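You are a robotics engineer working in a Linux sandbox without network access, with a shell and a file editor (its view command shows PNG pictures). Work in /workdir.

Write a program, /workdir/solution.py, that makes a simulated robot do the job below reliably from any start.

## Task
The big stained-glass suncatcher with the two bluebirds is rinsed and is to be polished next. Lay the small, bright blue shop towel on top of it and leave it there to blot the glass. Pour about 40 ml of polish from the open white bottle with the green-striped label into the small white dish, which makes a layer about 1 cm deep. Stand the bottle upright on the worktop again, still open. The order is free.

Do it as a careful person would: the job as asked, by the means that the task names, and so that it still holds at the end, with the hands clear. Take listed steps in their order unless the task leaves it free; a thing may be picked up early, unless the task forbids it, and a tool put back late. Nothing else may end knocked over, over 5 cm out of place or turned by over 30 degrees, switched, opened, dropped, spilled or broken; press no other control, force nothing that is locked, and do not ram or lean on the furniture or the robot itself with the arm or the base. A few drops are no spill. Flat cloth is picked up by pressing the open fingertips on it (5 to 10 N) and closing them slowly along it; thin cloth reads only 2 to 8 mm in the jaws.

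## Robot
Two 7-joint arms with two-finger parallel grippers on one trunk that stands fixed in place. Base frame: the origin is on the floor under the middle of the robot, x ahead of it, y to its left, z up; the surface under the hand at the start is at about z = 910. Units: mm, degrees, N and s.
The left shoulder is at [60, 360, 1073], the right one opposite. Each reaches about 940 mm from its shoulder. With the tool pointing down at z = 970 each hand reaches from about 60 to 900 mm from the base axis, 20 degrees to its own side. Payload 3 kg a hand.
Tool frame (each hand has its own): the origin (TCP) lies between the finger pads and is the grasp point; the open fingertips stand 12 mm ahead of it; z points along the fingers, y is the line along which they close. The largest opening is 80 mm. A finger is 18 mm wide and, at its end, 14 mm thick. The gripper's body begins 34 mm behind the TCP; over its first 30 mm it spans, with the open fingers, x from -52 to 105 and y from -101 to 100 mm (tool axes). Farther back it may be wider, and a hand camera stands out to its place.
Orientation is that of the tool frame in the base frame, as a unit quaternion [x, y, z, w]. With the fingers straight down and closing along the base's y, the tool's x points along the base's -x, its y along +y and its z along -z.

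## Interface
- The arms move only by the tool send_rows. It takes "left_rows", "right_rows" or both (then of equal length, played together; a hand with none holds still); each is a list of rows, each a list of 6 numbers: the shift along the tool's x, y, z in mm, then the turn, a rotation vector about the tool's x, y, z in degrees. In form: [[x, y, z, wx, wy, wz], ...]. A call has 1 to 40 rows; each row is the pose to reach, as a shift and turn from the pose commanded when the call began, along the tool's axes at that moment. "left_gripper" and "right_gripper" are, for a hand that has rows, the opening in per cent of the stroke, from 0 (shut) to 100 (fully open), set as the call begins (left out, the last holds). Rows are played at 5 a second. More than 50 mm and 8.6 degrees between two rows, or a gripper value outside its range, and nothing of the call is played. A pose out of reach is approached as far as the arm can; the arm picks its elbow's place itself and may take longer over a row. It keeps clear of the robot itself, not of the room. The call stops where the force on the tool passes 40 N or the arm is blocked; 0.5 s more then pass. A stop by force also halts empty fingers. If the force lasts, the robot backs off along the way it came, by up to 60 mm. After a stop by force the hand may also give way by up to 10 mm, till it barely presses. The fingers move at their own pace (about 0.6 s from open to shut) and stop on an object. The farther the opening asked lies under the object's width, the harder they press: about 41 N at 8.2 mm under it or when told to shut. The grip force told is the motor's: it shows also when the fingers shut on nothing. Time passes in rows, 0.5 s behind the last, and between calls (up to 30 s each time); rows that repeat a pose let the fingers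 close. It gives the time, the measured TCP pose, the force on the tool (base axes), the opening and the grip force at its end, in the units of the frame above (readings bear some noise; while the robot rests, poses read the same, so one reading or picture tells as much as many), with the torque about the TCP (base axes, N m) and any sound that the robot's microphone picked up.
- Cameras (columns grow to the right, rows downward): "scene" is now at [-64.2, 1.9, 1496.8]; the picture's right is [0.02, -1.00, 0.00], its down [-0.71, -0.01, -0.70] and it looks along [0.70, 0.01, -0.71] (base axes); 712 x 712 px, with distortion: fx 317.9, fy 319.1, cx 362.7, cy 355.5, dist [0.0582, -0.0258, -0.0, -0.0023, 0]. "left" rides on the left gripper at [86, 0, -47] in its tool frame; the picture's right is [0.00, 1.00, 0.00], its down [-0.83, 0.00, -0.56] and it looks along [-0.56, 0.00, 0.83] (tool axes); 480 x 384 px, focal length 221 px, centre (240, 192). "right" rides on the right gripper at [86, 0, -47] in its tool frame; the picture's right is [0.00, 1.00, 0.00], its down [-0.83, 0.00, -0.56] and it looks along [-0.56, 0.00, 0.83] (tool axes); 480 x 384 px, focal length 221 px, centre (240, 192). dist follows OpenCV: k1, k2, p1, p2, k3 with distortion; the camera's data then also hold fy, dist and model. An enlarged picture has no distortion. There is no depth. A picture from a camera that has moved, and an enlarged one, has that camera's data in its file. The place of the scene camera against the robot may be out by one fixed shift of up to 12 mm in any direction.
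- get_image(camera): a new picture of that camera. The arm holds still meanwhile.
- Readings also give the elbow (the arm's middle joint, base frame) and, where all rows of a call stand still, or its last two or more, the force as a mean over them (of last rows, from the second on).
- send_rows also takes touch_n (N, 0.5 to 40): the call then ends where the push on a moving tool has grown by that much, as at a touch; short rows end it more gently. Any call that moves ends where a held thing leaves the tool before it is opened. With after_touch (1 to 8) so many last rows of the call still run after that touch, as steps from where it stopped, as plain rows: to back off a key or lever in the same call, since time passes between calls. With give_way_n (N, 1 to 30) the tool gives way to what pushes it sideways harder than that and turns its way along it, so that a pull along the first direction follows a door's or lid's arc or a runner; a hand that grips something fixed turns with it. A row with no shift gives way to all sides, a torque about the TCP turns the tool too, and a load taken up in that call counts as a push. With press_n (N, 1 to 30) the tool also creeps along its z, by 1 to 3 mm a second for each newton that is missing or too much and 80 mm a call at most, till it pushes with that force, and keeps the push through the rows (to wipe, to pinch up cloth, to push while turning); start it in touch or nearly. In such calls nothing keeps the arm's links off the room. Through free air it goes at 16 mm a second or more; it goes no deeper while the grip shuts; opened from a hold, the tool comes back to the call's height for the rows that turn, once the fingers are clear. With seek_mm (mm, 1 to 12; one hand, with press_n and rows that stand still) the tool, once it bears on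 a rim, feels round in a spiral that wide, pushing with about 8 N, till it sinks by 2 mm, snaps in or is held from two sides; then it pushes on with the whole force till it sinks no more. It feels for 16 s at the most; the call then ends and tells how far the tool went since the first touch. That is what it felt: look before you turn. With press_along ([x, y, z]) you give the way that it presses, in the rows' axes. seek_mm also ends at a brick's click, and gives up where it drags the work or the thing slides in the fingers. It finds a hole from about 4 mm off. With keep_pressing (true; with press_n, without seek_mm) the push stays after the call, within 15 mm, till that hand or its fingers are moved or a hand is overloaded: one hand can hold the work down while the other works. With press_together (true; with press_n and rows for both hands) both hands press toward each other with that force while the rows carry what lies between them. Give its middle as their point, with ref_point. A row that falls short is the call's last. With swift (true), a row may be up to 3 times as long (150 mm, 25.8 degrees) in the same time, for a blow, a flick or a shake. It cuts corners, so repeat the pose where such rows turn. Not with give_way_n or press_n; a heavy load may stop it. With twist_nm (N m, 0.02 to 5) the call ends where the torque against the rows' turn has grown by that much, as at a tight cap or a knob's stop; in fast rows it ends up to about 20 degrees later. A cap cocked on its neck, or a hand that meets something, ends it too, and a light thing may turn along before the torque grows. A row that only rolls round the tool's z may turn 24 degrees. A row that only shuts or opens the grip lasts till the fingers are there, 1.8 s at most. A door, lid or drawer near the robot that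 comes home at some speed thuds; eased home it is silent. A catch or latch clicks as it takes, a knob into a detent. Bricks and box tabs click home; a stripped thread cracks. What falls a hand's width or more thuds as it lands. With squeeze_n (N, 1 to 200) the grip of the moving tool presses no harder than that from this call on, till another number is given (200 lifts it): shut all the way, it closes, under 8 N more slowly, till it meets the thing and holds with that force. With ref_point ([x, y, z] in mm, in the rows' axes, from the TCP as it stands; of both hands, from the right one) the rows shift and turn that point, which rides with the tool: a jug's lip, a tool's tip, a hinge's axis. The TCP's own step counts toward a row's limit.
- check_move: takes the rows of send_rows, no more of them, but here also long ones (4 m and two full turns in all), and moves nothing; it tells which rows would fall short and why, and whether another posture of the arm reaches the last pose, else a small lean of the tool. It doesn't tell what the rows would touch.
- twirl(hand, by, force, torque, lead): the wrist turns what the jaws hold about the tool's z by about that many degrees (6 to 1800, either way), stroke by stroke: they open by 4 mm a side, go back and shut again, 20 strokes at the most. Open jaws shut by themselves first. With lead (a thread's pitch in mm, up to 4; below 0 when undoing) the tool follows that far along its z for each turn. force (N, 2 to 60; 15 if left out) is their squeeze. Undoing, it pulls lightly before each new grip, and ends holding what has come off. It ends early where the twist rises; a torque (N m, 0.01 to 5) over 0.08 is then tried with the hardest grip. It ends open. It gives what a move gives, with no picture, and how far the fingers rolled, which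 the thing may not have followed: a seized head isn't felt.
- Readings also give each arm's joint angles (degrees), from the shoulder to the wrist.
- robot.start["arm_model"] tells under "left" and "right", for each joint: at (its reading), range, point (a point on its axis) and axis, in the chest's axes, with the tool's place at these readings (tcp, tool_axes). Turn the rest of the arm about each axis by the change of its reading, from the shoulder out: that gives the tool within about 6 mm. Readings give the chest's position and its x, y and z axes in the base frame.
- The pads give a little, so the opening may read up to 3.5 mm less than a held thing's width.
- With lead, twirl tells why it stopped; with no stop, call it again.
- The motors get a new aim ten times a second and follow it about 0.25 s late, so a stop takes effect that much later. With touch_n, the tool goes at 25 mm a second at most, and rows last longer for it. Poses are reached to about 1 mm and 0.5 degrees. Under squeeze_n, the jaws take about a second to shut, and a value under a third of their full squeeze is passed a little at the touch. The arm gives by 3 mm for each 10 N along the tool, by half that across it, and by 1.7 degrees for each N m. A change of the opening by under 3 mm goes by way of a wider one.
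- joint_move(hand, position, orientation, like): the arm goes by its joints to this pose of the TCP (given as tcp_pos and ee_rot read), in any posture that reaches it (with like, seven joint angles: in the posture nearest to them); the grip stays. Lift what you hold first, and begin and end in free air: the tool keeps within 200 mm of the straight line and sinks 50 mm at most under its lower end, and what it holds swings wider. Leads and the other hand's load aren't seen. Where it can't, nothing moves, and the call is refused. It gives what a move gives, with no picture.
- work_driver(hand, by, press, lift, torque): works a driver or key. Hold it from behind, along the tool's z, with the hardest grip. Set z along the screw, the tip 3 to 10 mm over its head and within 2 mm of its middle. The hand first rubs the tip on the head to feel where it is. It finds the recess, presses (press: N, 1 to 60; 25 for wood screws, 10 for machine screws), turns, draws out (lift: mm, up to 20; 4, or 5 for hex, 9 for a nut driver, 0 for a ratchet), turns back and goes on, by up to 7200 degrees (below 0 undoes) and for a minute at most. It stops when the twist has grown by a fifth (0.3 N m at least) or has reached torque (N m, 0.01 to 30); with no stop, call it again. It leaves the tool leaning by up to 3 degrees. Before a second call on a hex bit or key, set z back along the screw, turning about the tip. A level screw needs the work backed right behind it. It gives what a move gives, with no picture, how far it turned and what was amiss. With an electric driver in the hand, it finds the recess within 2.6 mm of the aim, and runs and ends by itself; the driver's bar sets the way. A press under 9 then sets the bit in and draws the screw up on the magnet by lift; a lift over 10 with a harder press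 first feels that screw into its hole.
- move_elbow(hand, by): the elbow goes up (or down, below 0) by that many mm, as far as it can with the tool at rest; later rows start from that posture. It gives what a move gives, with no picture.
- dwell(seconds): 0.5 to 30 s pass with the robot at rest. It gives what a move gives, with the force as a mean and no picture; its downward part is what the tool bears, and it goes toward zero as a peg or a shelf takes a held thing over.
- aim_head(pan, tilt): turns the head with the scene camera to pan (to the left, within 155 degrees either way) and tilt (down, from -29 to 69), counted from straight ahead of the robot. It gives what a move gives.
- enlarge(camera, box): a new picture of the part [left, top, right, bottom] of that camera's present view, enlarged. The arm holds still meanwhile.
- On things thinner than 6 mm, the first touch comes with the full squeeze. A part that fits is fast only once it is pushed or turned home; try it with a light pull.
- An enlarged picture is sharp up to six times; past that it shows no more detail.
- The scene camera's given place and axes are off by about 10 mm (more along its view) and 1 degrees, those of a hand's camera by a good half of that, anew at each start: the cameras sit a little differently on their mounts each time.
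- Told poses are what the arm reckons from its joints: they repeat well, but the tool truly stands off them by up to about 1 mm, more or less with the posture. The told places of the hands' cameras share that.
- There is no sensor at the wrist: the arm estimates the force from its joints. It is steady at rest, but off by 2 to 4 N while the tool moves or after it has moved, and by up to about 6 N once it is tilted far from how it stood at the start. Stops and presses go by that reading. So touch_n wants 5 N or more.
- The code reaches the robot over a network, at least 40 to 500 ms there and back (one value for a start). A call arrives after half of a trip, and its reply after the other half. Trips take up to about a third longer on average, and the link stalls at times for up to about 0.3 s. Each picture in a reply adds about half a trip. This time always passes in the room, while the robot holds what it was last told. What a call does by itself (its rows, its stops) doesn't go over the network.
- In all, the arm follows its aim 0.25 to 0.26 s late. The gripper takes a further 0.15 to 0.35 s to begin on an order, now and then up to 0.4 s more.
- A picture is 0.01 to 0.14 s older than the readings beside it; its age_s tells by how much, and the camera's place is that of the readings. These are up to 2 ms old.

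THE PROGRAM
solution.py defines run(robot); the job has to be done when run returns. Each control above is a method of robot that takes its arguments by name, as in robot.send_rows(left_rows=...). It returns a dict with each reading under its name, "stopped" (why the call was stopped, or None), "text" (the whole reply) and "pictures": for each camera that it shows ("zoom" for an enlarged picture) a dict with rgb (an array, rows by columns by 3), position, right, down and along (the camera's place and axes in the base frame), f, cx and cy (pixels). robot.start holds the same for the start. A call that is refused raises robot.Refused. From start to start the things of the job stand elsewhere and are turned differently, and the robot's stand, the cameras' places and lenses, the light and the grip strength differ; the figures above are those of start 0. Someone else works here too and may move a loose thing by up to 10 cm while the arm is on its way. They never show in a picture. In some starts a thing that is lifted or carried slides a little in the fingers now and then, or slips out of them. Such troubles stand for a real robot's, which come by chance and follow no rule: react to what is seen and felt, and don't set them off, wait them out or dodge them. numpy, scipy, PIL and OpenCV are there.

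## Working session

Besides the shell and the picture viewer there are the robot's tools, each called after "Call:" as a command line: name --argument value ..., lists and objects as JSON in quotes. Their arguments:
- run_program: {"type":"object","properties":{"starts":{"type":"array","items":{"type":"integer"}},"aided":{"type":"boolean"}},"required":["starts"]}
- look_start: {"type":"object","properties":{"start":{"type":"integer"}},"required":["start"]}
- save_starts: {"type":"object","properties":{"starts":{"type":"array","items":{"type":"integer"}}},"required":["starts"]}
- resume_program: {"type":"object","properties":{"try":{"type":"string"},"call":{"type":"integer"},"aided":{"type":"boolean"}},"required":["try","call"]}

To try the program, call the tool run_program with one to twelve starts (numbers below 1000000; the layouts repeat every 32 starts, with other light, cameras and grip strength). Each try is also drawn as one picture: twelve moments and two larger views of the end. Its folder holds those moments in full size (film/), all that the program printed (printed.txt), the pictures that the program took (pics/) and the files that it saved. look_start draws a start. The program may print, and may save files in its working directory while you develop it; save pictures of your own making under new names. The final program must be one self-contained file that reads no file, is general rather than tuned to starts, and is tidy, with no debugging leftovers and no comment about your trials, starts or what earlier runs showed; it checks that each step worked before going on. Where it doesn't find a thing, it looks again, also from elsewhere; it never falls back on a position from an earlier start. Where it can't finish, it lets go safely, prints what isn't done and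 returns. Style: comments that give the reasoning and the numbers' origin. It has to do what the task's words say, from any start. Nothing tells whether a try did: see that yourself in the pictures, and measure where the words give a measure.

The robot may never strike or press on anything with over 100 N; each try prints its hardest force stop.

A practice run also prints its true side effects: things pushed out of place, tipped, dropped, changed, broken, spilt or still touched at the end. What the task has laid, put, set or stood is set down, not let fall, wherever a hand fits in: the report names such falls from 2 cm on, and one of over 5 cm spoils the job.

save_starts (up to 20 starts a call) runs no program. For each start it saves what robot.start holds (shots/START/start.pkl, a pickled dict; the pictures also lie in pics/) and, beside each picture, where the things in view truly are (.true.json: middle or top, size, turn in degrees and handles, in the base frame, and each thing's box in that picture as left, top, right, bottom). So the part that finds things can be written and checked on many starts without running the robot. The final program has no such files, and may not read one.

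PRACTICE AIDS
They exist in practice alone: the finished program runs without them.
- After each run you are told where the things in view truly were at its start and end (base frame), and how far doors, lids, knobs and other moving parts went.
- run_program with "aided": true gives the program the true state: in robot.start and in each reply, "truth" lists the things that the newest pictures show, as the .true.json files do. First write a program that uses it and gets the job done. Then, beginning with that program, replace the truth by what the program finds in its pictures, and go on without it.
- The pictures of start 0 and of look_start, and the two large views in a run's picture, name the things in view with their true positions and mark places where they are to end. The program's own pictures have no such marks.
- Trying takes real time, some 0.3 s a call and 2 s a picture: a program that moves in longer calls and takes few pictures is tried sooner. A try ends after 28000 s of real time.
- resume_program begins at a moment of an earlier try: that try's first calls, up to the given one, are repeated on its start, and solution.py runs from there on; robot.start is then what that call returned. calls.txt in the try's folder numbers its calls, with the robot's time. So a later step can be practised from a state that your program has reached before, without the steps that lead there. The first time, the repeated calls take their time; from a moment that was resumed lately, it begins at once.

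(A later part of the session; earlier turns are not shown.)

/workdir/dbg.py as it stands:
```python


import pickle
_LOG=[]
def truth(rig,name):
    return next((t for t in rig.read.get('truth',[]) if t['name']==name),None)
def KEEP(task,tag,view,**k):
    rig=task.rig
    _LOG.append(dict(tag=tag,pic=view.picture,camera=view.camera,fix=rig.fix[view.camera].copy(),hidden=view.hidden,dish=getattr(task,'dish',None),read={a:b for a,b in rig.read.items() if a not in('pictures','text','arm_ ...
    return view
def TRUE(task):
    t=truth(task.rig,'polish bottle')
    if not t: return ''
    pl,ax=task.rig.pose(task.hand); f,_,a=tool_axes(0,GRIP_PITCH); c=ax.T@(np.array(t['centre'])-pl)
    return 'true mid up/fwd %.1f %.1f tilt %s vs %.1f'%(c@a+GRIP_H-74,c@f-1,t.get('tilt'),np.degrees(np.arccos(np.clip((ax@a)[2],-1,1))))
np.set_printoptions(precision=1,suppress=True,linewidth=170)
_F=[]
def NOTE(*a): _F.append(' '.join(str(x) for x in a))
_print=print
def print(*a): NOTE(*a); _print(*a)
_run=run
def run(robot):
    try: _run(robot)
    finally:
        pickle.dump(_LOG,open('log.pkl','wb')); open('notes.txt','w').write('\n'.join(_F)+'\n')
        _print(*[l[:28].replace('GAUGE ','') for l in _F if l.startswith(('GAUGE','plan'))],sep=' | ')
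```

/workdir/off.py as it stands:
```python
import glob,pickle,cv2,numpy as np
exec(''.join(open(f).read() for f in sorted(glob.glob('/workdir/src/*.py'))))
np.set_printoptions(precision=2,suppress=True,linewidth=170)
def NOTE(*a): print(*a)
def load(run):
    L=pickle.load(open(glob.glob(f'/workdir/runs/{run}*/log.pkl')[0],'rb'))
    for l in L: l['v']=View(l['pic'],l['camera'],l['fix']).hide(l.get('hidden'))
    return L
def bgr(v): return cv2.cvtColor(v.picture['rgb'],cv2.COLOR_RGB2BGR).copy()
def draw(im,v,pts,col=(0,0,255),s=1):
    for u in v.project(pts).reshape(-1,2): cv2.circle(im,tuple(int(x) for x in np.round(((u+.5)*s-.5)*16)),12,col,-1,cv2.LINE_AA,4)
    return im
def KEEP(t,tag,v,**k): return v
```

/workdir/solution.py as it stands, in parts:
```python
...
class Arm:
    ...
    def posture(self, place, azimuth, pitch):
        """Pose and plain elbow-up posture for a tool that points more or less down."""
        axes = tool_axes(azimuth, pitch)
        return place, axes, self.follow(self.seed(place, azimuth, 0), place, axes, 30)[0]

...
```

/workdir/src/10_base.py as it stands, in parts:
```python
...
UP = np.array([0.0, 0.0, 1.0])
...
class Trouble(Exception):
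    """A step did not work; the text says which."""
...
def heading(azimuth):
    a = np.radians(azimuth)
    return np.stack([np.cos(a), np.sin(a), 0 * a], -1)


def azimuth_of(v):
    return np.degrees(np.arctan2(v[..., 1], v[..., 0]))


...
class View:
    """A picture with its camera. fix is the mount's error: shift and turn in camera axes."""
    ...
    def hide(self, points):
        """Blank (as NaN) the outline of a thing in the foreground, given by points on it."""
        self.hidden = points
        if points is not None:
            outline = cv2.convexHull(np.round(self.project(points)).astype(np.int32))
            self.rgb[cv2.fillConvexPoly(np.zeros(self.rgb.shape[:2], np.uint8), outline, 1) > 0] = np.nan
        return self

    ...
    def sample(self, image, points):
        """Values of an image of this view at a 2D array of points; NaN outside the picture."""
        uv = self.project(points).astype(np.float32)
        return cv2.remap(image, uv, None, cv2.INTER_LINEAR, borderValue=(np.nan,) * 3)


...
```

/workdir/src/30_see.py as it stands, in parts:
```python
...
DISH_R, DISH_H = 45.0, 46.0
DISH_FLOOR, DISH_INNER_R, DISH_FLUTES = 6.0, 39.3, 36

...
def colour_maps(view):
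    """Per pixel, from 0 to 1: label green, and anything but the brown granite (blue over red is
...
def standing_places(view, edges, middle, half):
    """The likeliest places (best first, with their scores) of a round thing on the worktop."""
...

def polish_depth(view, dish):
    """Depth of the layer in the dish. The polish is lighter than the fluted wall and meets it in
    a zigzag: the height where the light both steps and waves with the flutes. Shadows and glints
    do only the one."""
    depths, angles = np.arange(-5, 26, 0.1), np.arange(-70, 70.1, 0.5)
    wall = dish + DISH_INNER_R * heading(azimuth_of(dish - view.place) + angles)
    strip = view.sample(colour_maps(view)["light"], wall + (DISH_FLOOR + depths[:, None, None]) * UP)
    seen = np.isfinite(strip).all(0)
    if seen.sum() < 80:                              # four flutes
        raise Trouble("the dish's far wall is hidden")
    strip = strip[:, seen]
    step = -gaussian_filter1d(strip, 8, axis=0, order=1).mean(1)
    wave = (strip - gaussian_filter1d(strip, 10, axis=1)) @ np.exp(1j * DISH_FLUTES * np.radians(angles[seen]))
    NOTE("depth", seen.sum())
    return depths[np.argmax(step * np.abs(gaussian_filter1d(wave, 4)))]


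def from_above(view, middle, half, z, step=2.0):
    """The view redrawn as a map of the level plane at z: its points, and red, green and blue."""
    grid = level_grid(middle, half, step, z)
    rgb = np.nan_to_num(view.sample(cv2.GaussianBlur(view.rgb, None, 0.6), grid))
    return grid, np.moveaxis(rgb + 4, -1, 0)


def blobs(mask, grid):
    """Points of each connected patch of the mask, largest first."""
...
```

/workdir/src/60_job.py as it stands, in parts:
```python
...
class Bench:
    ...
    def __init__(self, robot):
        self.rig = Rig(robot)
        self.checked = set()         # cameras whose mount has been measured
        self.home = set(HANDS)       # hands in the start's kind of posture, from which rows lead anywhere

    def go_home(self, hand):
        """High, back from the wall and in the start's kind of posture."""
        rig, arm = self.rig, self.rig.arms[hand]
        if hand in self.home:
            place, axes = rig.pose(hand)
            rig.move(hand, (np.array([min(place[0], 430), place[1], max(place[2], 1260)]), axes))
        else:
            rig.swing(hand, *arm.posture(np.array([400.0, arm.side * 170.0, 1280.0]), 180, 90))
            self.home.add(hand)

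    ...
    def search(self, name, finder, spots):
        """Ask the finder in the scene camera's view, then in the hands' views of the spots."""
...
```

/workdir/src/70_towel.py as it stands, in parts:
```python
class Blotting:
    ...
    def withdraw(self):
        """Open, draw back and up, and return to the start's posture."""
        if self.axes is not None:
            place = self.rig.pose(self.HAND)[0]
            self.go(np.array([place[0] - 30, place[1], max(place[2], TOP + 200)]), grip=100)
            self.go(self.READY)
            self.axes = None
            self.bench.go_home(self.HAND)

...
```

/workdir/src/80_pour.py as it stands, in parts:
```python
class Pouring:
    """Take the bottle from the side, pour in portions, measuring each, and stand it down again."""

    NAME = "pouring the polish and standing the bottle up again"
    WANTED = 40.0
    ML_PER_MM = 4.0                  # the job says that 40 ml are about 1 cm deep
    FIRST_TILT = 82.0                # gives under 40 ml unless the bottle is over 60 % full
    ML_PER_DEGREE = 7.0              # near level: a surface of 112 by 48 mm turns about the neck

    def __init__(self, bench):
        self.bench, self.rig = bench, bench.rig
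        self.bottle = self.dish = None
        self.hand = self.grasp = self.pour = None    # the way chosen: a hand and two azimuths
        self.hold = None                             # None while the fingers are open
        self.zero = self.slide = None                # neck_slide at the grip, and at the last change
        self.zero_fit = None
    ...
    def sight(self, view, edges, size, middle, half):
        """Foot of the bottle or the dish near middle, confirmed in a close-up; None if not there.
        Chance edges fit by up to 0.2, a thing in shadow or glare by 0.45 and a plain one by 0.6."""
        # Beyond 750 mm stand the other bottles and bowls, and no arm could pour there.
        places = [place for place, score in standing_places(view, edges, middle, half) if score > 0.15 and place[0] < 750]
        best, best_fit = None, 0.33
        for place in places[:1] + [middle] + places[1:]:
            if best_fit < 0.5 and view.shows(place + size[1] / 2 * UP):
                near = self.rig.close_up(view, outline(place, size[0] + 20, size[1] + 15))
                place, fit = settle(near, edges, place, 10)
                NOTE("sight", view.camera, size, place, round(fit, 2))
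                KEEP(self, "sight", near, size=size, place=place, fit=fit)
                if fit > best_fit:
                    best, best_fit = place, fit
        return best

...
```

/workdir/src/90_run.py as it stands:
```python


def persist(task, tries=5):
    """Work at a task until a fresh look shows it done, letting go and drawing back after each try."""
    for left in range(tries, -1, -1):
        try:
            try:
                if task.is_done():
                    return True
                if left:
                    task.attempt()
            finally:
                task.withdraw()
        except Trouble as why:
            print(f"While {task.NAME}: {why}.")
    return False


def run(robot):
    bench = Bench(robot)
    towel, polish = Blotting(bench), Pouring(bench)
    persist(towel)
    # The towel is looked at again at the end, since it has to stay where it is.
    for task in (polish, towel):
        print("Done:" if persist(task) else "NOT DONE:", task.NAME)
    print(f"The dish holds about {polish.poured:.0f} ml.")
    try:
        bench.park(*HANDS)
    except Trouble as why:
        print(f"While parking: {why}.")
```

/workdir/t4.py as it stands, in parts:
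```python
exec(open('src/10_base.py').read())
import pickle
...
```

```bash
cd /workdir && cat > t36.py <<'EOF'
from off import *
import off
off.NOTE=lambda *a:None
D=pickle.load(open('v/near2.pkl','rb'))
for e in D: e['v']=View(e['pic'],e['camera'],e['fix']).hide(e['hidden']); e['L']=colour_maps(e['v'])['light']
def prof(e,A=0.8,delta=0.3,span=55,k=20,nph=12):
    v,d=e['v'],e['dish']; depths=np.arange(-5,26,0.1); ang=np.arange(-span,span+.1,0.5)
    out=heading(azimuth_of(d-v.place)+ang); S=[]
    for ph in np.arange(nph)*360/nph:
        r=DISH_INNER_R+A*np.cos(np.radians(DISH_FLUTES*ang+ph))
        s=v.sample(e['L'],d+r[:,None]*out+(DISH_FLOOR+depths[:,None,None])*UP)
        n=int(round(delta*10)); c=np.roll(s,n,0)-np.roll(s,-n,0); c[:n]=0;c[-n:]=0
        S.append(np.tanh(k*np.nan_to_num(c)).mean(1))
    return depths,np.array(S)
if __name__=='__main__':
    import sys
    for A in (0.4,0.6,0.8,1.0,1.2):
        r=[]
        for e in D:
            if e['old']>2 and e['run']>='021':
                dp,S=prof(e,A); r.append(S.max())
        print(A,np.mean(r))
    e=D[-1]; print(e['v'].place-e['dish'],e['v'].matrix[0,0])
    s=''
    for e in D:
        dp,S=prof(e); T=S-S.mean(0)
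        i=np.unravel_index(S.argmax(),S.shape); j=np.unravel_index(T.argmax(),T.shape)
        s+='%s:%d %.1f|%.1f(%.2f)|%.1f(%.2f)   '%(e['run'][1:3]+'_'+e['run'][9:],e['k'],e['old'],dp[i[1]],S.max(),dp[j[1]],T.max())
    print(s)
EOF
python t36.py
```

```text
0.4 0.8218499
0.6 0.8221756
0.8 0.8051731
1.0 0.7717334
1.2 0.71822494
[ 53.97 106.25 204.1 ] 614.4
17_9:0 0.3|0.2(0.69)|0.2(0.22)   17_9:1 -3.8|-4.2(0.59)|-0.1(0.12)   17_9:2 5.2|5.1(0.89)|5.6(0.34)   17_9:3 8.5|8.4(0.83)|8.7(0.37)   17_9:4 10.3|10.2(0.73)|10.4(0.29)   18_30:0 0.8|0.7(0.75)|0.6(0.28)   18_30:1 0.5|0.5(0.73)|0.5(0.29)   18_30:2 0.5|0.6(0.72)|0.6(0.30)   18_30:3 8.8|8.7(0.95)|8.8(0.31)   18_30:4 10.1|10.1(0.94)|10.3(0.33)   18_4:0 0.3|0.3(0.76)|0.3(0.33)   18_4:1 0.2|0.2(0.73)|0.2(0.28)   18_4:2 0.1|0.1(0.77)|0.1(0.31)   18_4:3 7.6|7.7(0.99)|8.0(0.35)   18_4:4 10.2|10.2(0.99)|10.4(0.32)   18_6:0 -0.0|0.1(0.72)|0.5(0.23)   18_6:1 0.3|0.3(0.69)|0.6(0.22)   18_6:2 0.2|0.5(0.68)|0.7(0.23)   18_6:3 8.4|8.4(0.90)|8.8(0.31)   18_6:4 8.5|8.5(0.90)|8.9(0.34)   18_6:5 8.6|8.6(0.86)|9.0(0.32)   18_6:6 8.5|8.5(0.91)|8.7(0.34)   18_6:7 8.4|8.3(0.90)|8.8(0.34)   18_6:8 8.5|8.5(0.88)|8.9(0.33)   18_6:9 8.6|8.5(0.89)|8.8(0.33)   18_6:10 8.3|8.3(0.90)|8.7(0.34)   18_6:11 8.4|8.4(0.90)|8.8(0.33)   18_6:12 8.4|8.3(0.88)|8.7(0.32)   18_6:13 8.5|8.5(0.89)|8.8(0.33)   21_33:0 -0.6|-1.2(0.60)|-2.9(0.22)   21_33:1 -0.2|-0.9(0.66)|-2.7(0.22)   21_33:2 5.8|5.7(0.83)|6.1(0.34)   21_33:3 9.7|9.7(0.80)|9.9(0.33)   21_35:0 0.6|0.6(0.55)|0.8(0.25)   21_35:1 0.6|0.6(0.59)|0.6(0.25)   21_35:2 5.5|5.4(0.85)|5.8(0.32)   21_35:3 8.8|8.8(0.85)|9.0(0.33)   21_35:4 9.6|9.5(0.85)|9.8(0.33)   21_39:0 -0.1|0.1(0.56)|0.3(0.21)   21_39:1 -0.2|0.2(0.50)|0.4(0.22)   21_39:2 5.6|5.4(0.86)|6.0(0.29)   21_39:3 5.4|5.3(0.80)|5.4(0.28)   21_39:4 5.3|5.3(0.84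)|5.6(0.29)   21_39:5 7.1|6.9(0.86)|7.0(0.28)   21_39:6 7.6|7.5(0.80)|8.0(0.29)   21_39:7 9.7|9.6(0.83)|9.8(0.29)   22_40:0 -0.2|-1.1(0.70)|0.4(0.22)   22_40:1 -0.1|-0.9(0.75)|0.5(0.20)   22_40:2 5.1|5.1(0.88)|5.5(0.35)   22_40:3 9.4|9.4(0.80)|9.5(0.33)   22_40:4 9.4|9.5(0.84)|9.6(0.36)   22_42:0 -0.4|-0.3(0.63)|-0.2(0.20)   22_42:1 -0.4|-0.2(0.59)|-2.1(0.17)   22_42:2 -0.3|-0.3(0.62)|-2.2(0.17)   22_42:3 5.7|5.6(0.83)|6.2(0.34)   22_42:4 5.7|5.6(0.82)|5.8(0.30)   22_42:5 9.1|9.0(0.84)|9.6(0.29)   22_44:0 0.2|0.1(0.74)|0.2(0.25)   22_44:1 -0.0|-0.0(0.74)|0.1(0.22)   22_44:2 5.0|4.9(0.90)|5.3(0.36)   22_44:3 9.4|9.2(0.92)|9.8(0.34)   22_46:0 0.1|0.2(0.52)|0.4(0.19)   22_46:1 -0.1|-0.1(0.56)|0.1(0.17)   22_46:2 4.7|4.6(0.87)|5.2(0.22)   22_46:3 9.2|9.0(0.84)|9.6(0.23)   22_48:0 0.1|0.2(0.66)|0.6(0.17)   22_48:1 0.1|0.2(0.65)|0.6(0.18)   22_48:2 5.2|5.1(0.91)|5.5(0.28)   22_48:3 10.2|10.2(0.88)|10.6(0.28)   23_27:0 -3.4|-4.0(0.43)|-0.0(0.15)   23_27:1 -3.5|-4.5(0.42)|0.3(0.17)   23_27:2 4.7|4.7(0.62)|5.1(0.33)   23_27:3 9.3|9.3(0.61)|9.7(0.33)   23_27:4 9.3|5.6(0.58)|9.7(0.30)   23_27:5 9.3|5.1(0.54)|9.8(0.31)   23_27:6 9.4|5.9(0.56)|9.8(0.30)   23_31:0 -2.4|-4.7(0.76)|-1.7(0.25)   23_31:1 -2.6|-4.7(0.73)|-1.7(0.22)   23_31:2 3.1|-0.7(0.76)|3.7(0.23)   23_31:3 3.4|-0.2(0.75)|3.6(0.29)   23_31:4 4.8|0.6(0.72)|5.2(0.28)   23_31:5 8.9|4.6(0.75)|9.4(0.30)   23_31:6 9.9|6.1(0.73)|10.4(0.27)   23_31:7 10.0|8.5(0.78)|10.5(0.28)   23_31:8 11.7|10.3(0.76)|12.2(0.26)   23_45:0 -2.9|-4.7(0.87)|-2.0(0.18)   23_45:1 -3.2|-4.7(0.76)|-2.6(0.14)   23_45:2 4.5|0.9(0.87)|4.7(0.23)   23_45:3 12.2|8.4(0.79)|12.7(0.22)   24_51:0 -3.1|-4.7(0.76)|-2.4(0.14)   24_51:1 -3.4|-4.7(0.79)|-2.5(0.17)   24_51:2 -2.9|-4.7(0.82)|-2.8(0.23)   24_51:3 4.3|0.7(0.88)|4.6(0.27)   24_51:4 10.0|7.5(0.87)|10.7(0.15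)   24_53:0 -3.4|-4.7(0.82)|-0.8(0.12)   24_53:1 -3.1|-4.7(0.69)|-2.5(0.11)   24_53:2 3.7|-0.2(0.82)|4.4(0.20)   24_53:3 9.1|6.2(0.84)|10.7(0.15)   24_56:0 -2.7|-4.7(0.85)|-0.1(0.13)   24_56:1 -2.3|-4.7(0.81)|-2.0(0.17)   24_56:2 3.4|1.1(0.83)|5.0(0.21)   24_56:3 11.7|8.8(0.82)|11.9(0.27)   24_60:0 -3.5|-4.7(0.58)|-1.7(0.09)   24_60:1 -3.0|-4.7(0.60)|-2.8(0.13)   24_60:2 -3.0|-4.7(0.65)|-3.0(0.14)   24_60:3 2.4|-2.6(0.78)|2.8(0.23)   24_60:4 8.9|7.3(0.84)|9.3(0.09)   24_60:5 10.2|8.7(0.75)|11.6(0.12)   24_61:0 -0.8|-1.1(0.95)|-0.6(0.20)   24_61:1 -0.8|-0.9(0.96)|-0.5(0.20)   24_61:2 4.4|4.5(0.97)|4.8(0.38)   24_61:3 10.9|10.8(0.96)|11.2(0.36)   24_77:0 -2.9|-4.7(0.92)|-2.2(0.10)   24_77:1 -2.6|-4.7(0.72)|-0.0(0.12)   24_77:2 -3.0|-4.7(0.75)|-0.2(0.12)   24_77:3 -3.5|-4.7(0.72)|-0.2(0.11)   24_77:4 4.0|2.4(0.82)|5.1(0.18)   24_77:5 10.0|6.7(0.78)|10.9(0.18)   
```

```bash
cd /workdir && cat > t37.py <<'EOF'
from t36 import *
def pd(e,s1=3,k=20,s2=7,span=70,mix=0):
    view,dish=e['v'],e['dish']
    depths, angles = np.arange(-5, 26, 0.1), np.arange(-span, span+.1, 0.5)
    wall = dish + DISH_INNER_R * heading(azimuth_of(dish - view.place) + angles)
    strip = view.sample(e['L'], wall + (DISH_FLOOR + depths[:, None, None]) * UP)
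    seen = np.isfinite(strip).all(0); strip = strip[:, seen]
    step=np.tanh(-k*6*gaussian_filter1d(strip,s1,axis=0,order=1))
    wave=(step-gaussian_filter1d(step,10,axis=1))@np.exp(1j*DISH_FLUTES*np.radians(angles[seen]))
    sc=np.abs(gaussian_filter1d(wave,s2,order=1))
    if mix: sc=sc*np.maximum(gaussian_filter1d(step.mean(1),mix),0)
    return depths,sc
if __name__=='__main__':
  for kw in (dict(),dict(span=55),dict(k=10),dict(k=40),dict(s1=2),dict(s1=5),dict(s2=5),dict(s2=10),dict(mix=8),dict(mix=15),dict(mix=15,span=55),dict(mix=15,k=10),dict(mix=25)):
    m=[];lit=[];emp=[];sh=[]
    for e in D:
        dp,sc=pd(e,**kw); i=sc.argmax()
        if e['old']>2:
            m.append(sc[np.abs(dp-dp[i])>3].max()/sc[i])
            if e['run']<'023': lit.append(dp[i]-e['old'])
            elif e['run']>'024': sh.append(dp[i])
        else: emp.append(dp[i])
    print(kw,'margin mean %.2f max %.2f'%(np.mean(m),max(m)),'lit %.2f+-%.2f'%(np.mean(lit),np.std(lit)),'emp max %.1f'%max(emp),np.round(np.array(sh)-np.mean(lit),1).tolist())
EOF
python t37.py
```

```text
{} margin mean 0.28 max 0.88 lit 0.14+-0.06 emp max 1.4 [4.5, 10.5, 4.1, 10.5, 4.9, 11.8, 2.6, 11.1, 11.9, 4.5, 10.9, 4.6, 10.8]
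{'span': 55} margin mean 0.27 max 0.86 lit 0.16+-0.06 emp max 1.5 [4.4, 10.4, 4.0, 10.4, 4.8, 11.7, 2.4, 10.9, 13.8, 4.4, 10.9, 4.5, 10.7]
{'k': 10} margin mean 0.22 max 0.84 lit 0.10+-0.05 emp max 1.4 [4.5, 11.9, 4.1, 10.5, 5.0, 11.9, 2.6, 13.0, 12.0, 4.4, 10.9, 4.6, 10.8]
{'k': 40} margin mean 0.32 max 0.74 lit 0.20+-0.09 emp max 1.4 [4.3, 10.5, 4.0, 10.4, 4.8, 11.7, 2.5, 9.0, 11.8, 4.4, 10.9, 4.6, 10.8]
{'s1': 2} margin mean 0.26 max 0.87 lit 0.11+-0.06 emp max 1.4 [4.4, 10.6, 4.1, 10.5, 4.9, 11.8, 2.5, 11.1, 11.9, 4.4, 10.9, 4.6, 10.8]
{'s1': 5} margin mean 0.33 max 0.98 lit 0.20+-0.06 emp max 1.4 [4.4, 10.3, 4.0, 10.5, 4.9, 11.8, 2.5, 11.0, 11.9, 4.5, 11.0, 4.6, 10.7]
{'s2': 5} margin mean 0.20 max 0.69 lit 0.22+-0.08 emp max 1.3 [4.3, 10.5, 4.0, 10.4, 4.9, 11.8, 2.5, 10.9, 12.0, 4.5, 11.0, 4.7, 10.8]
{'s2': 10} margin mean 0.50 max 0.88 lit 0.06+-0.06 emp max 1.7 [4.4, 13.5, 4.0, 10.5, 4.9, 11.8, 2.5, 11.2, 14.3, 4.2, 10.7, 4.5, 10.7]
{'mix': 8} margin mean 0.13 max 0.60 lit -0.02+-0.07 emp max 0.8 [4.3, 10.4, 3.9, 10.2, 4.6, 11.6, 2.3, 8.7, 11.0, 4.4, 10.9, 4.3, 10.6]
{'mix': 15} margin mean 0.18 max 0.71 lit -0.07+-0.06 emp max 0.7 [4.3, 10.4, 4.0, 9.0, 4.7, 11.7, 2.4, 8.7, 10.0, 4.4, 10.9, 4.4, 10.7]
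{'mix': 15, 'span': 55} margin mean 0.14 max 0.63 lit -0.02+-0.07 emp max 0.8 [2.7, 10.3, 3.9, 9.0, 3.0, 11.5, 0.6, 8.8, 10.7, 4.4, 10.9, 4.3, 10.6]
{'mix': 15, 'k': 10} margin mean 0.12 max 0.58 lit -0.03+-0.05 emp max 0.7 [2.7, 9.9, 3.9, 8.9, 3.2, 11.7, 2.4, 8.5, 10.1, 4.4, 10.8, 4.3, 10.6]
{'mix': 25} margin mean 0.19 max 0.63 lit -0.13+-0.27 emp max 0.7 [2.8, 10.4, 4.0, 9.0, 2.1, 11.7, 0.6, 8.7, 9.9, 4.4, 10.9, 4.4, 10.7]
```

```bash
cd /workdir && cat > t38.py <<'EOF'
from t36 import *
def pd(e,s1=3,k=20,s2=5,span=70,env=0,mode=1,hp=10):
    view,dish=e['v'],e['dish']
    depths, angles = np.arange(-5, 26, 0.1), np.arange(-span, span+.1, 0.5)
    wall = dish + DISH_INNER_R * heading(azimuth_of(dish - view.place) + angles)
    strip = view.sample(e['L'], wall + (DISH_FLOOR + depths[:, None, None]) * UP)
    seen = np.isfinite(strip).all(0); strip = strip[:, seen]
    step=np.tanh(-k*6*gaussian_filter1d(strip,s1,axis=0,order=1))
    wave=(step-gaussian_filter1d(step,hp,axis=1))@np.exp(1j*DISH_FLUTES*np.radians(angles[seen]))
    sc=np.abs(gaussian_filter1d(wave,s2,order=1)) if mode else np.abs(wave)
    if env: sc=gaussian_filter1d(sc,env)
    return depths,sc
if __name__=='__main__':
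  for kw in (dict(),dict(env=5),dict(env=8),dict(s2=3),dict(s2=3,env=6),dict(s2=4,k=30),dict(s2=4,k=30,env=5),dict(s2=4,k=10),dict(s1=2,s2=4),dict(mode=0,env=12),dict(mode=0,env=15),dict(span=45),dict(span=55,env=5)):
    m=[];lit=[];emp=[];sh=[]
    for e in D:
        dp,sc=pd(e,**kw); i=sc.argmax()
        if e['old']>2:
            m.append(sc[np.abs(dp-dp[i])>3].max()/sc[i])
            if e['run']<'023': lit.append(dp[i]-e['old'])
            elif e['run']>'024': sh.append(dp[i])
        else: emp.append(dp[i])
    print(kw,'margin mean %.2f max %.2f'%(np.mean(m),max(m)),'lit %.2f+-%.2f'%(np.mean(lit),np.std(lit)),'emp max %.1f'%max(emp),np.round(np.array(sh)-np.mean(lit),1).tolist())
  H=[e for e in D if (e['run'][:3]+e['run'][9:],e['k']) in (('02460',3),('02460',4),('02460',5),('02453',3),('02451',4),('02477',5),('02456',2),('02461',3),('02461',0),('02460',0),('02133',0),('02244',0))]
  ims=[]
  for e in H:
    v,d=e['v'],e['dish']; h=np.arange(26,-5,-0.1); wall=DISH_INNER_R*heading(azimuth_of(d-v.place)+np.arange(-70,70.1,0.5))
    s=np.nan_to_num(v.sample(e['L'],d+wall+(DISH_FLOOR+h[:,None,None])*UP))
    g=np.tanh(-120*gaussian_filter1d(s,3,axis=0,order=1)*-1); im=cv2.cvtColor((127+127*g).astype(np.uint8),cv2.COLOR_GRAY2BGR)
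    side=np.zeros((len(h),100,3),np.uint8); dp,sc=pd(e)
    for y,x in enumerate(sc[::-1]/sc.max()*95): side[y,:int(x)]=255
    im[len(h)-1-sc.argmax(),::6]=(0,0,255)
    ims.append(np.hstack([im,side]))
  cv2.imwrite('v/holds.png',np.vstack([np.hstack(ims[k:k+4]) for k in range(0,12,4)]))
  print([(e['run'],e['k']) for e in H])
EOF
python t38.py
```

```text
{} margin mean 0.20 max 0.69 lit 0.22+-0.08 emp max 1.3 [4.3, 10.5, 4.0, 10.4, 4.9, 11.8, 2.5, 10.9, 12.0, 4.5, 11.0, 4.7, 10.8]
{'env': 5} margin mean 0.27 max 0.73 lit 0.17+-0.06 emp max 1.2 [4.4, 10.6, 4.0, 10.4, 4.9, 11.8, 2.5, 11.0, 11.8, 4.5, 11.0, 4.6, 10.9]
{'env': 8} margin mean 0.35 max 0.80 lit 0.26+-0.08 emp max 0.9 [4.3, 10.9, 4.0, 10.2, 4.9, 11.9, 2.5, 11.0, 11.6, 4.8, 11.3, 4.7, 11.1]
{'s2': 3} margin mean 0.21 max 0.54 lit 0.41+-0.33 emp max 2.2 [4.0, 10.4, 3.8, 10.3, 4.7, 11.6, 2.4, 10.7, 11.8, 4.4, 10.9, 4.6, 10.7]
{'s2': 3, 'env': 6} margin mean 0.26 max 0.71 lit 0.27+-0.09 emp max 0.8 [4.3, 10.7, 3.9, 10.2, 4.8, 11.7, 2.5, 10.8, 11.7, 4.7, 11.3, 4.7, 11.0]
{'s2': 4, 'k': 30} margin mean 0.25 max 0.60 lit 0.48+-0.45 emp max 2.3 [4.0, 10.3, 3.7, 10.3, 4.6, 11.5, 2.3, 10.6, 11.7, 4.3, 10.8, 4.5, 10.6]
{'s2': 4, 'k': 30, 'env': 5} margin mean 0.27 max 0.61 lit 0.26+-0.10 emp max 1.0 [4.3, 10.6, 3.9, 10.3, 4.8, 11.7, 2.4, 10.8, 11.8, 4.5, 11.0, 4.7, 10.9]
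{'s2': 4, 'k': 10} margin mean 0.15 max 0.88 lit 0.17+-0.06 emp max 1.2 [4.3, 11.7, 4.0, 10.4, 4.8, 11.7, 2.5, 12.9, 12.0, 4.5, 10.9, 4.5, 10.7]
{'s1': 2, 's2': 4} margin mean 0.20 max 0.60 lit 0.23+-0.10 emp max 2.1 [4.2, 10.6, 4.0, 10.4, 4.8, 11.7, 2.5, 10.9, 12.0, 4.5, 11.0, 4.7, 10.8]
{'mode': 0, 'env': 12} margin mean 0.39 max 0.59 lit 0.81+-0.12 emp max 1.2 [4.5, 10.9, 4.2, 10.3, 5.2, 11.8, 2.7, 9.9, 11.9, 4.6, 11.1, 4.7, 11.1]
{'mode': 0, 'env': 15} margin mean 0.43 max 0.61 lit 0.68+-0.12 emp max 1.0 [4.6, 11.1, 4.2, 10.4, 5.3, 11.9, 2.7, 10.0, 11.9, 4.7, 11.1, 4.8, 11.2]
{'span': 45} margin mean 0.24 max 0.97 lit 0.29+-0.08 emp max 1.9 [4.4, 10.3, 3.8, 19.1, 4.7, 11.6, 2.4, 10.2, 10.7, 4.5, 10.9, 4.7, 10.6]
{'span': 55, 'env': 5} margin mean 0.27 max 0.89 lit 0.19+-0.07 emp max 1.2 [4.4, 10.5, 4.0, 10.3, 4.9, 11.7, 2.5, 10.6, 13.6, 4.5, 11.0, 4.6, 10.9]
[('021_start33', 0), ('022_start44', 0), ('024_start51', 4), ('024_start53', 3), ('024_start56', 2), ('024_start60', 0), ('024_start60', 3), ('024_start60', 4), ('024_start60', 5), ('024_start61', 0), ('024_start61', 3), ('024_start77', 5)]
```

View /workdir/v/holds.png

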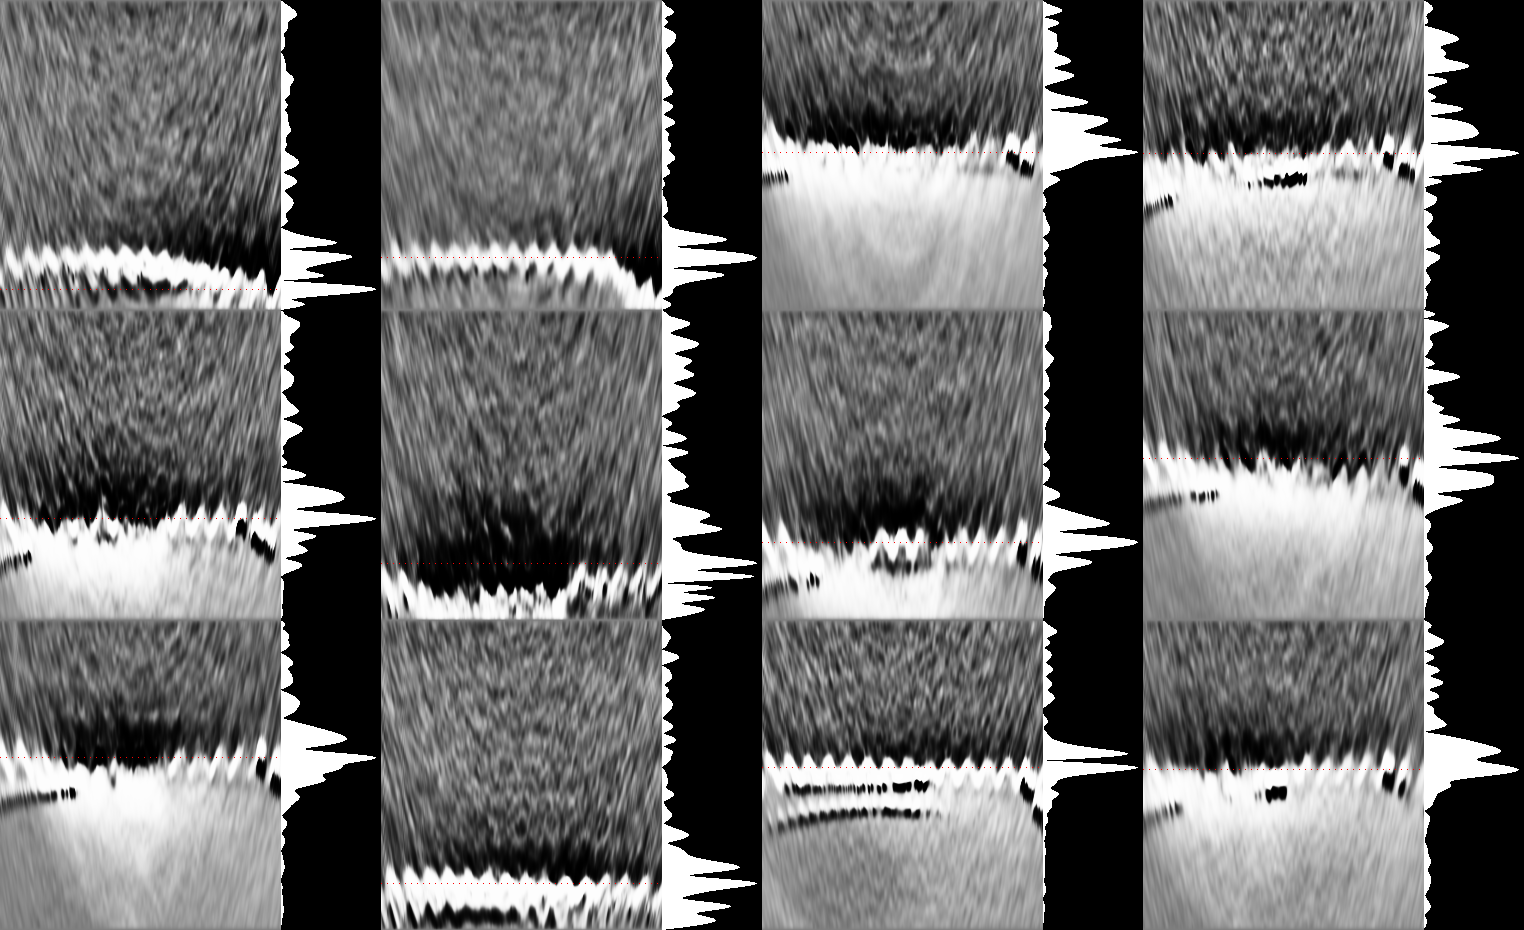

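```bash
cd /workdir && python - <<'EOF'
import re
p='src/30_see.py'; s=open(p).read()
a=s.index('def polish_depth'); b=s.index('def from_above')
s=s[:a]+'''def polish_depth(view, dish):
    """Depth of the layer in the dish, read on its far wall, unrolled in steps of 0.1 mm. The polish
    is lighter than the fluted wall and meets it in a zigzag, 2 mm from tip to tip."""
    depths, angles = np.arange(-5, 26, 0.1), np.arange(-70, 70.1, 0.5)
    wall = dish + DISH_INNER_R * heading(azimuth_of(dish - view.place) + angles)
    strip = view.sample(colour_maps(view)["light"], wall + (DISH_FLOOR + depths[:, None, None]) * UP)
    seen = np.isfinite(strip).all(0)
    if seen.sum() < 80:                              # four flutes
        raise Trouble("the dish's far wall is hidden")
    strip, flutes = strip[:, seen], np.exp(1j * DISH_FLUTES * np.radians(angles[seen]))

    def wave(values):
        return (values - gaussian_filter1d(values, 10, axis=1)) @ flutes

    # At the zigzag the light both steps and waves with the flutes; shadows and glints do only one.
    step = -gaussian_filter1d(strip, 8, axis=0, order=1).mean(1)
    rough = depths[np.argmax(step * np.abs(gaussian_filter1d(wave(strip), 4)))]
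    # A shadow on the polish draws that up to 2 mm too low. The true middle is where the wave of
    # the edge flips from the lower tips to the upper ones; tanh makes dim edges count like bright.
    edge = np.tanh(120 * gaussian_filter1d(strip, 3, axis=0, order=1))
    flip = gaussian_filter1d(np.abs(gaussian_filter1d(wave(edge), 5, order=1)), 5)
    return depths[np.argmax(flip * (np.abs(depths - rough - 1) < 1.6))]


'''+s[b:]
s=s.replace('DISH_FLOOR, DISH_INNER_R, DISH_FLUTES = 6.0,','DISH_FLOOR, DISH_INNER_R, DISH_FLUTES = 6.2,')
open(p,'w').write(s)
EOF
cat > t39.py <<'EOF'
from t36 import *
import itertools,re
for run,g in itertools.groupby(D,key=lambda e:e['run']):
    try: tl=re.findall(r'GAUGE at ([\d.]+)',open(f'runs/{run}/notes.txt').read())
    except: tl=[]
    print(run,[round(4*polish_depth(e['v'],e['dish']),1) for e in g],tl)
EOF
python t39.py | sed 's/np.float64//g; s/[()]//g'
```

```text
017_start9 [0.8, -6.4, 20.8, 34.0, 41.2] []
018_start30 [2.4, 1.6, 1.6, 35.2, 40.4] ['80.0', '84.0', '88.0', '88.5']
018_start4 [0.8, -0.0, -0.4, 30.4, 40.4] ['80.0', '84.0', '88.0', '89.2']
018_start6 [0.4, 1.2, 1.2, 33.6, 33.6, 34.0, 33.6, 33.2, 33.6, 34.0, 33.2, 33.6, 33.2, 33.6] ['80.0', '84.0', '88.0', '88.7', '89.3', '89.9', '90.5', '91.0', '91.6']
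021_start33 [-0.0, 0.8, 23.2, 38.8] ['82.0', '86.5', '88.7']
021_start35 [2.0, 2.0, 22.0, 35.2, 38.0] ['82.0', '86.5', '88.8', '89.0']
021_start39 [0.8, 0.4, 22.0, 21.6, 21.2, 28.0, 30.4, 38.8] ['82.0', '86.5', '86.5', '86.5', '86.5', '87.9', '89.0']
022_start40 [0.4, 0.4, 20.0, 36.8, 37.2] ['82.0', '86.5', '89.1', '89.3']
022_start42 [-1.6, -1.6, -1.6, 22.8, 22.8, 36.4] ['82.0', '86.5', '88.6']
022_start44 [-0.0, -0.0, 20.0, 38.0] ['82.0', '86.5', '89.1']
022_start46 [0.4, -0.4, 19.2, 36.8] ['82.0', '86.5', '89.2']
022_start48 [0.8, 0.4, 20.8, 41.2] ['82.0', '86.5', '89.1']
023_start27 [-3.6, -11.2, 19.2, 37.6, 37.6, 37.6, 38.0] ['82.0', '86.5', '89.2', '89.2', '90.0', '90.8']
023_start31 [-8.0, -8.0, 13.2, 14.4, 19.6, 36.8, 40.8, 40.8, 48.0] ['82.0', '86.5', '86.5', '86.5', '89.4', '90.2', '90.3', '91.1']
023_start45 [-7.6, -9.2, 18.0, 49.6] ['82.0', '86.5', '91.0']
024_start51 [-3.6, -3.6, -11.6, 17.6, 42.4] ['82.0', '82.0', '86.5', '89.8']
024_start53 [-4.0, -7.6, 16.0, 41.6] ['82.0', '86.5', '90.1']
024_start56 [-6.8, -7.6, 19.6, 47.2] ['82.0', '86.5', '90.3']
024_start60 [-4.0, -10.0, -11.2, 10.0, 44.0, 47.2] ['82.0', '82.0', '86.5', '90.7', '91.4']
024_start61 [-2.4, -2.4, 18.0, 44.0] ['82.0', '86.5', '89.8']
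024_start77 [-7.6, -0.4, -9.6, -8.8, 18.4, 43.6] ['82.0', '82.0', '82.0', '86.5', '89.9']
```

```bash
cd /workdir && python - <<'EOF'
def sub(p,a,b,n=1):
    s=open(p).read(); assert s.count(a)>=1,(p,a); open(p,'w').write(s.replace(a,b) if n==0 else s.replace(a,b,n))
s=open('src/10_base.py').read()
head='''"""Blot the suncatcher with the towel, and pour 40 ml of polish into the dish.

There is no depth, so things are placed by where they stand: on the worktop, or on the suncatcher.
The cameras' mounts are first measured against the speckles of the granite. The towel is found by
its colour, pinched and draped over the glass. The bottle and the dish are found by fitting their
round edges; the bottle is gripped from the side, carried low and tilted in portions, and the depth
in the dish is read after each. Every thing is sighted again just before it is touched, the grip is
checked on the way, and each task is repeated until a fresh look shows it done.
"""
'''
if not s.startswith('"""'): open('src/10_base.py','w').write(head+s)
sub('src/80_pour.py','ML_PER_DEGREE = 7.0              # near level: a surface of 112 by 48 mm turns about the neck',
    'ML_PER_DEGREE = 7.3              # near level: a surface of about 130 by 48 mm turns about the lip')
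sub('src/60_job.py',"# hands in the start's kind of posture, from which rows lead anywhere","# hands pointing down as at first, from where rows lead anywhere")
sub('src/60_job.py',"High, back from the wall and in the start's kind of posture.","High, back from the wall, and pointing down with the camera toward the robot.")
sub('src/70_towel.py',"Open, draw back and up, and return to the start's posture.","Open, draw back and up, and go home.")
sub('src/90_run.py','''    print(f"The dish holds about {polish.poured:.0f} ml.")
''','''    print(f"The dish holds about {polish.poured:.0f} ml.")
    if polish.poured > 1.25 * polish.WANTED:
        print("NOT DONE: that is more polish than was asked for.")
''')
EOF
cat > build.py <<'EOF'
import glob,re,sys
s=''.join(open(f).read() for f in sorted(glob.glob('/workdir/src/*.py')))
if sys.argv[1]=='debug':
    open('/workdir/solution.py','w').write(s+open('/workdir/dbg.py').read()); sys.exit()
s=re.sub(r'(?m)^ *NOTE\(.*\n','',s)
s=re.sub(r'(?m)^ *KEEP\(.*\n','',s)
while True:
    m=re.search(r'KEEP\(self, "\w+", ',s)
    if not m: break
    d,i=1,m.end()
    while d: d+={'(':1,')':-1}.get(s[i],0); i+=1
    s=s[:m.start()]+s[m.end():i-1]+s[i:]
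s=re.sub(r'\n{4,}','\n\n\n',s)
s=re.sub(r'(?<=[^\n])\n\n(# -{20})',r'\n\n\n\1',s)
assert not re.search('NOTE|KEEP|TRUE|truth',s)
open(sys.argv[2],'w').write(s)
EOF
python build.py final v/final.py && python -c "
import ast;s=open('v/final.py').read();ast.parse(s);L=s.split('\n');print(len(L))
for i,l in enumerate(L):
    if len(l)>112: print(i+1,len(l),l.strip()[:70])
t=ast.parse(s)
import re,collections
names=collections.Counter(re.findall(r'[A-Za-z_]\w*',s))
for n in ast.walk(t):
    if isinstance(n,(ast.FunctionDef,ast.ClassDef)) and names[n.name]<2: print('unused',n.name)
    if isinstance(n,ast.Name) and isinstance(n.ctx,ast.Store) and names[n.id]<2: print('unused',n.id)
    if isinstance(n,ast.Attribute) and isinstance(n.ctx,ast.Store) and names[n.attr]<2: print('unused',n.attr)
    if isinstance(n,ast.alias) and names[n.asname or n.name]<2: print('unused',n.name)
"; python -m pyflakes v/final.py 2>&1 | head; python -c "import numpy as np; print(np.radians(1)*130**2/2*48/1000)"
```

```text
1216
324 116 stopped = self.call("send_rows", **{hand + "_rows": self.rows(hand, wa
358 115 picture = self.call("enlarge", camera=view.camera, box=[int(v) for v i
387 114 return {"green": green, "pale": pale, "light": light, "shade": np.wher
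402 118 HELD_EDGES = RING_EDGES + [arc("light", MOUTH_R, BOTTLE_H, 90, 270, -1
652 116 return (np.minimum.reduce([np.maximum(z - TOP, 220 - x), 780 - x, np.m
781 114 self.heart = bench.search("suncatcher", lambda view: find_heart(view, 
791 113 pitch = np.interp(np.linalg.norm((self.pinch_point() - arm.shoulder)[:
907 122 places = [place for place, score in standing_places(view, edges, middl
929 116 self.bottle = self.bench.search("standing bottle", lambda view: self.s
961 119 self.rig.move(self.hand, Hold().station(self.bottle, self.grasp, back,
python3.13: No module named pyflakes
7.079055446089002
```

```bash
cd /workdir && python - <<'EOF'
def sub(p,a,b):
    s=open(p).read(); assert s.count(a)==1,(p,a); open(p,'w').write(s.replace(a,b))
sub('src/80_pour.py','''        places = [place for place, score in standing_places(view, edges, middle, half) if score > 0.15 and place[0] < 750]
''','''        places = [place for place, score in standing_places(view, edges, middle, half)
                  if score > 0.15 and place[0] < 750]
''')
EOF
python build.py debug && python -c "import solution"
```

```text
(no output)
```

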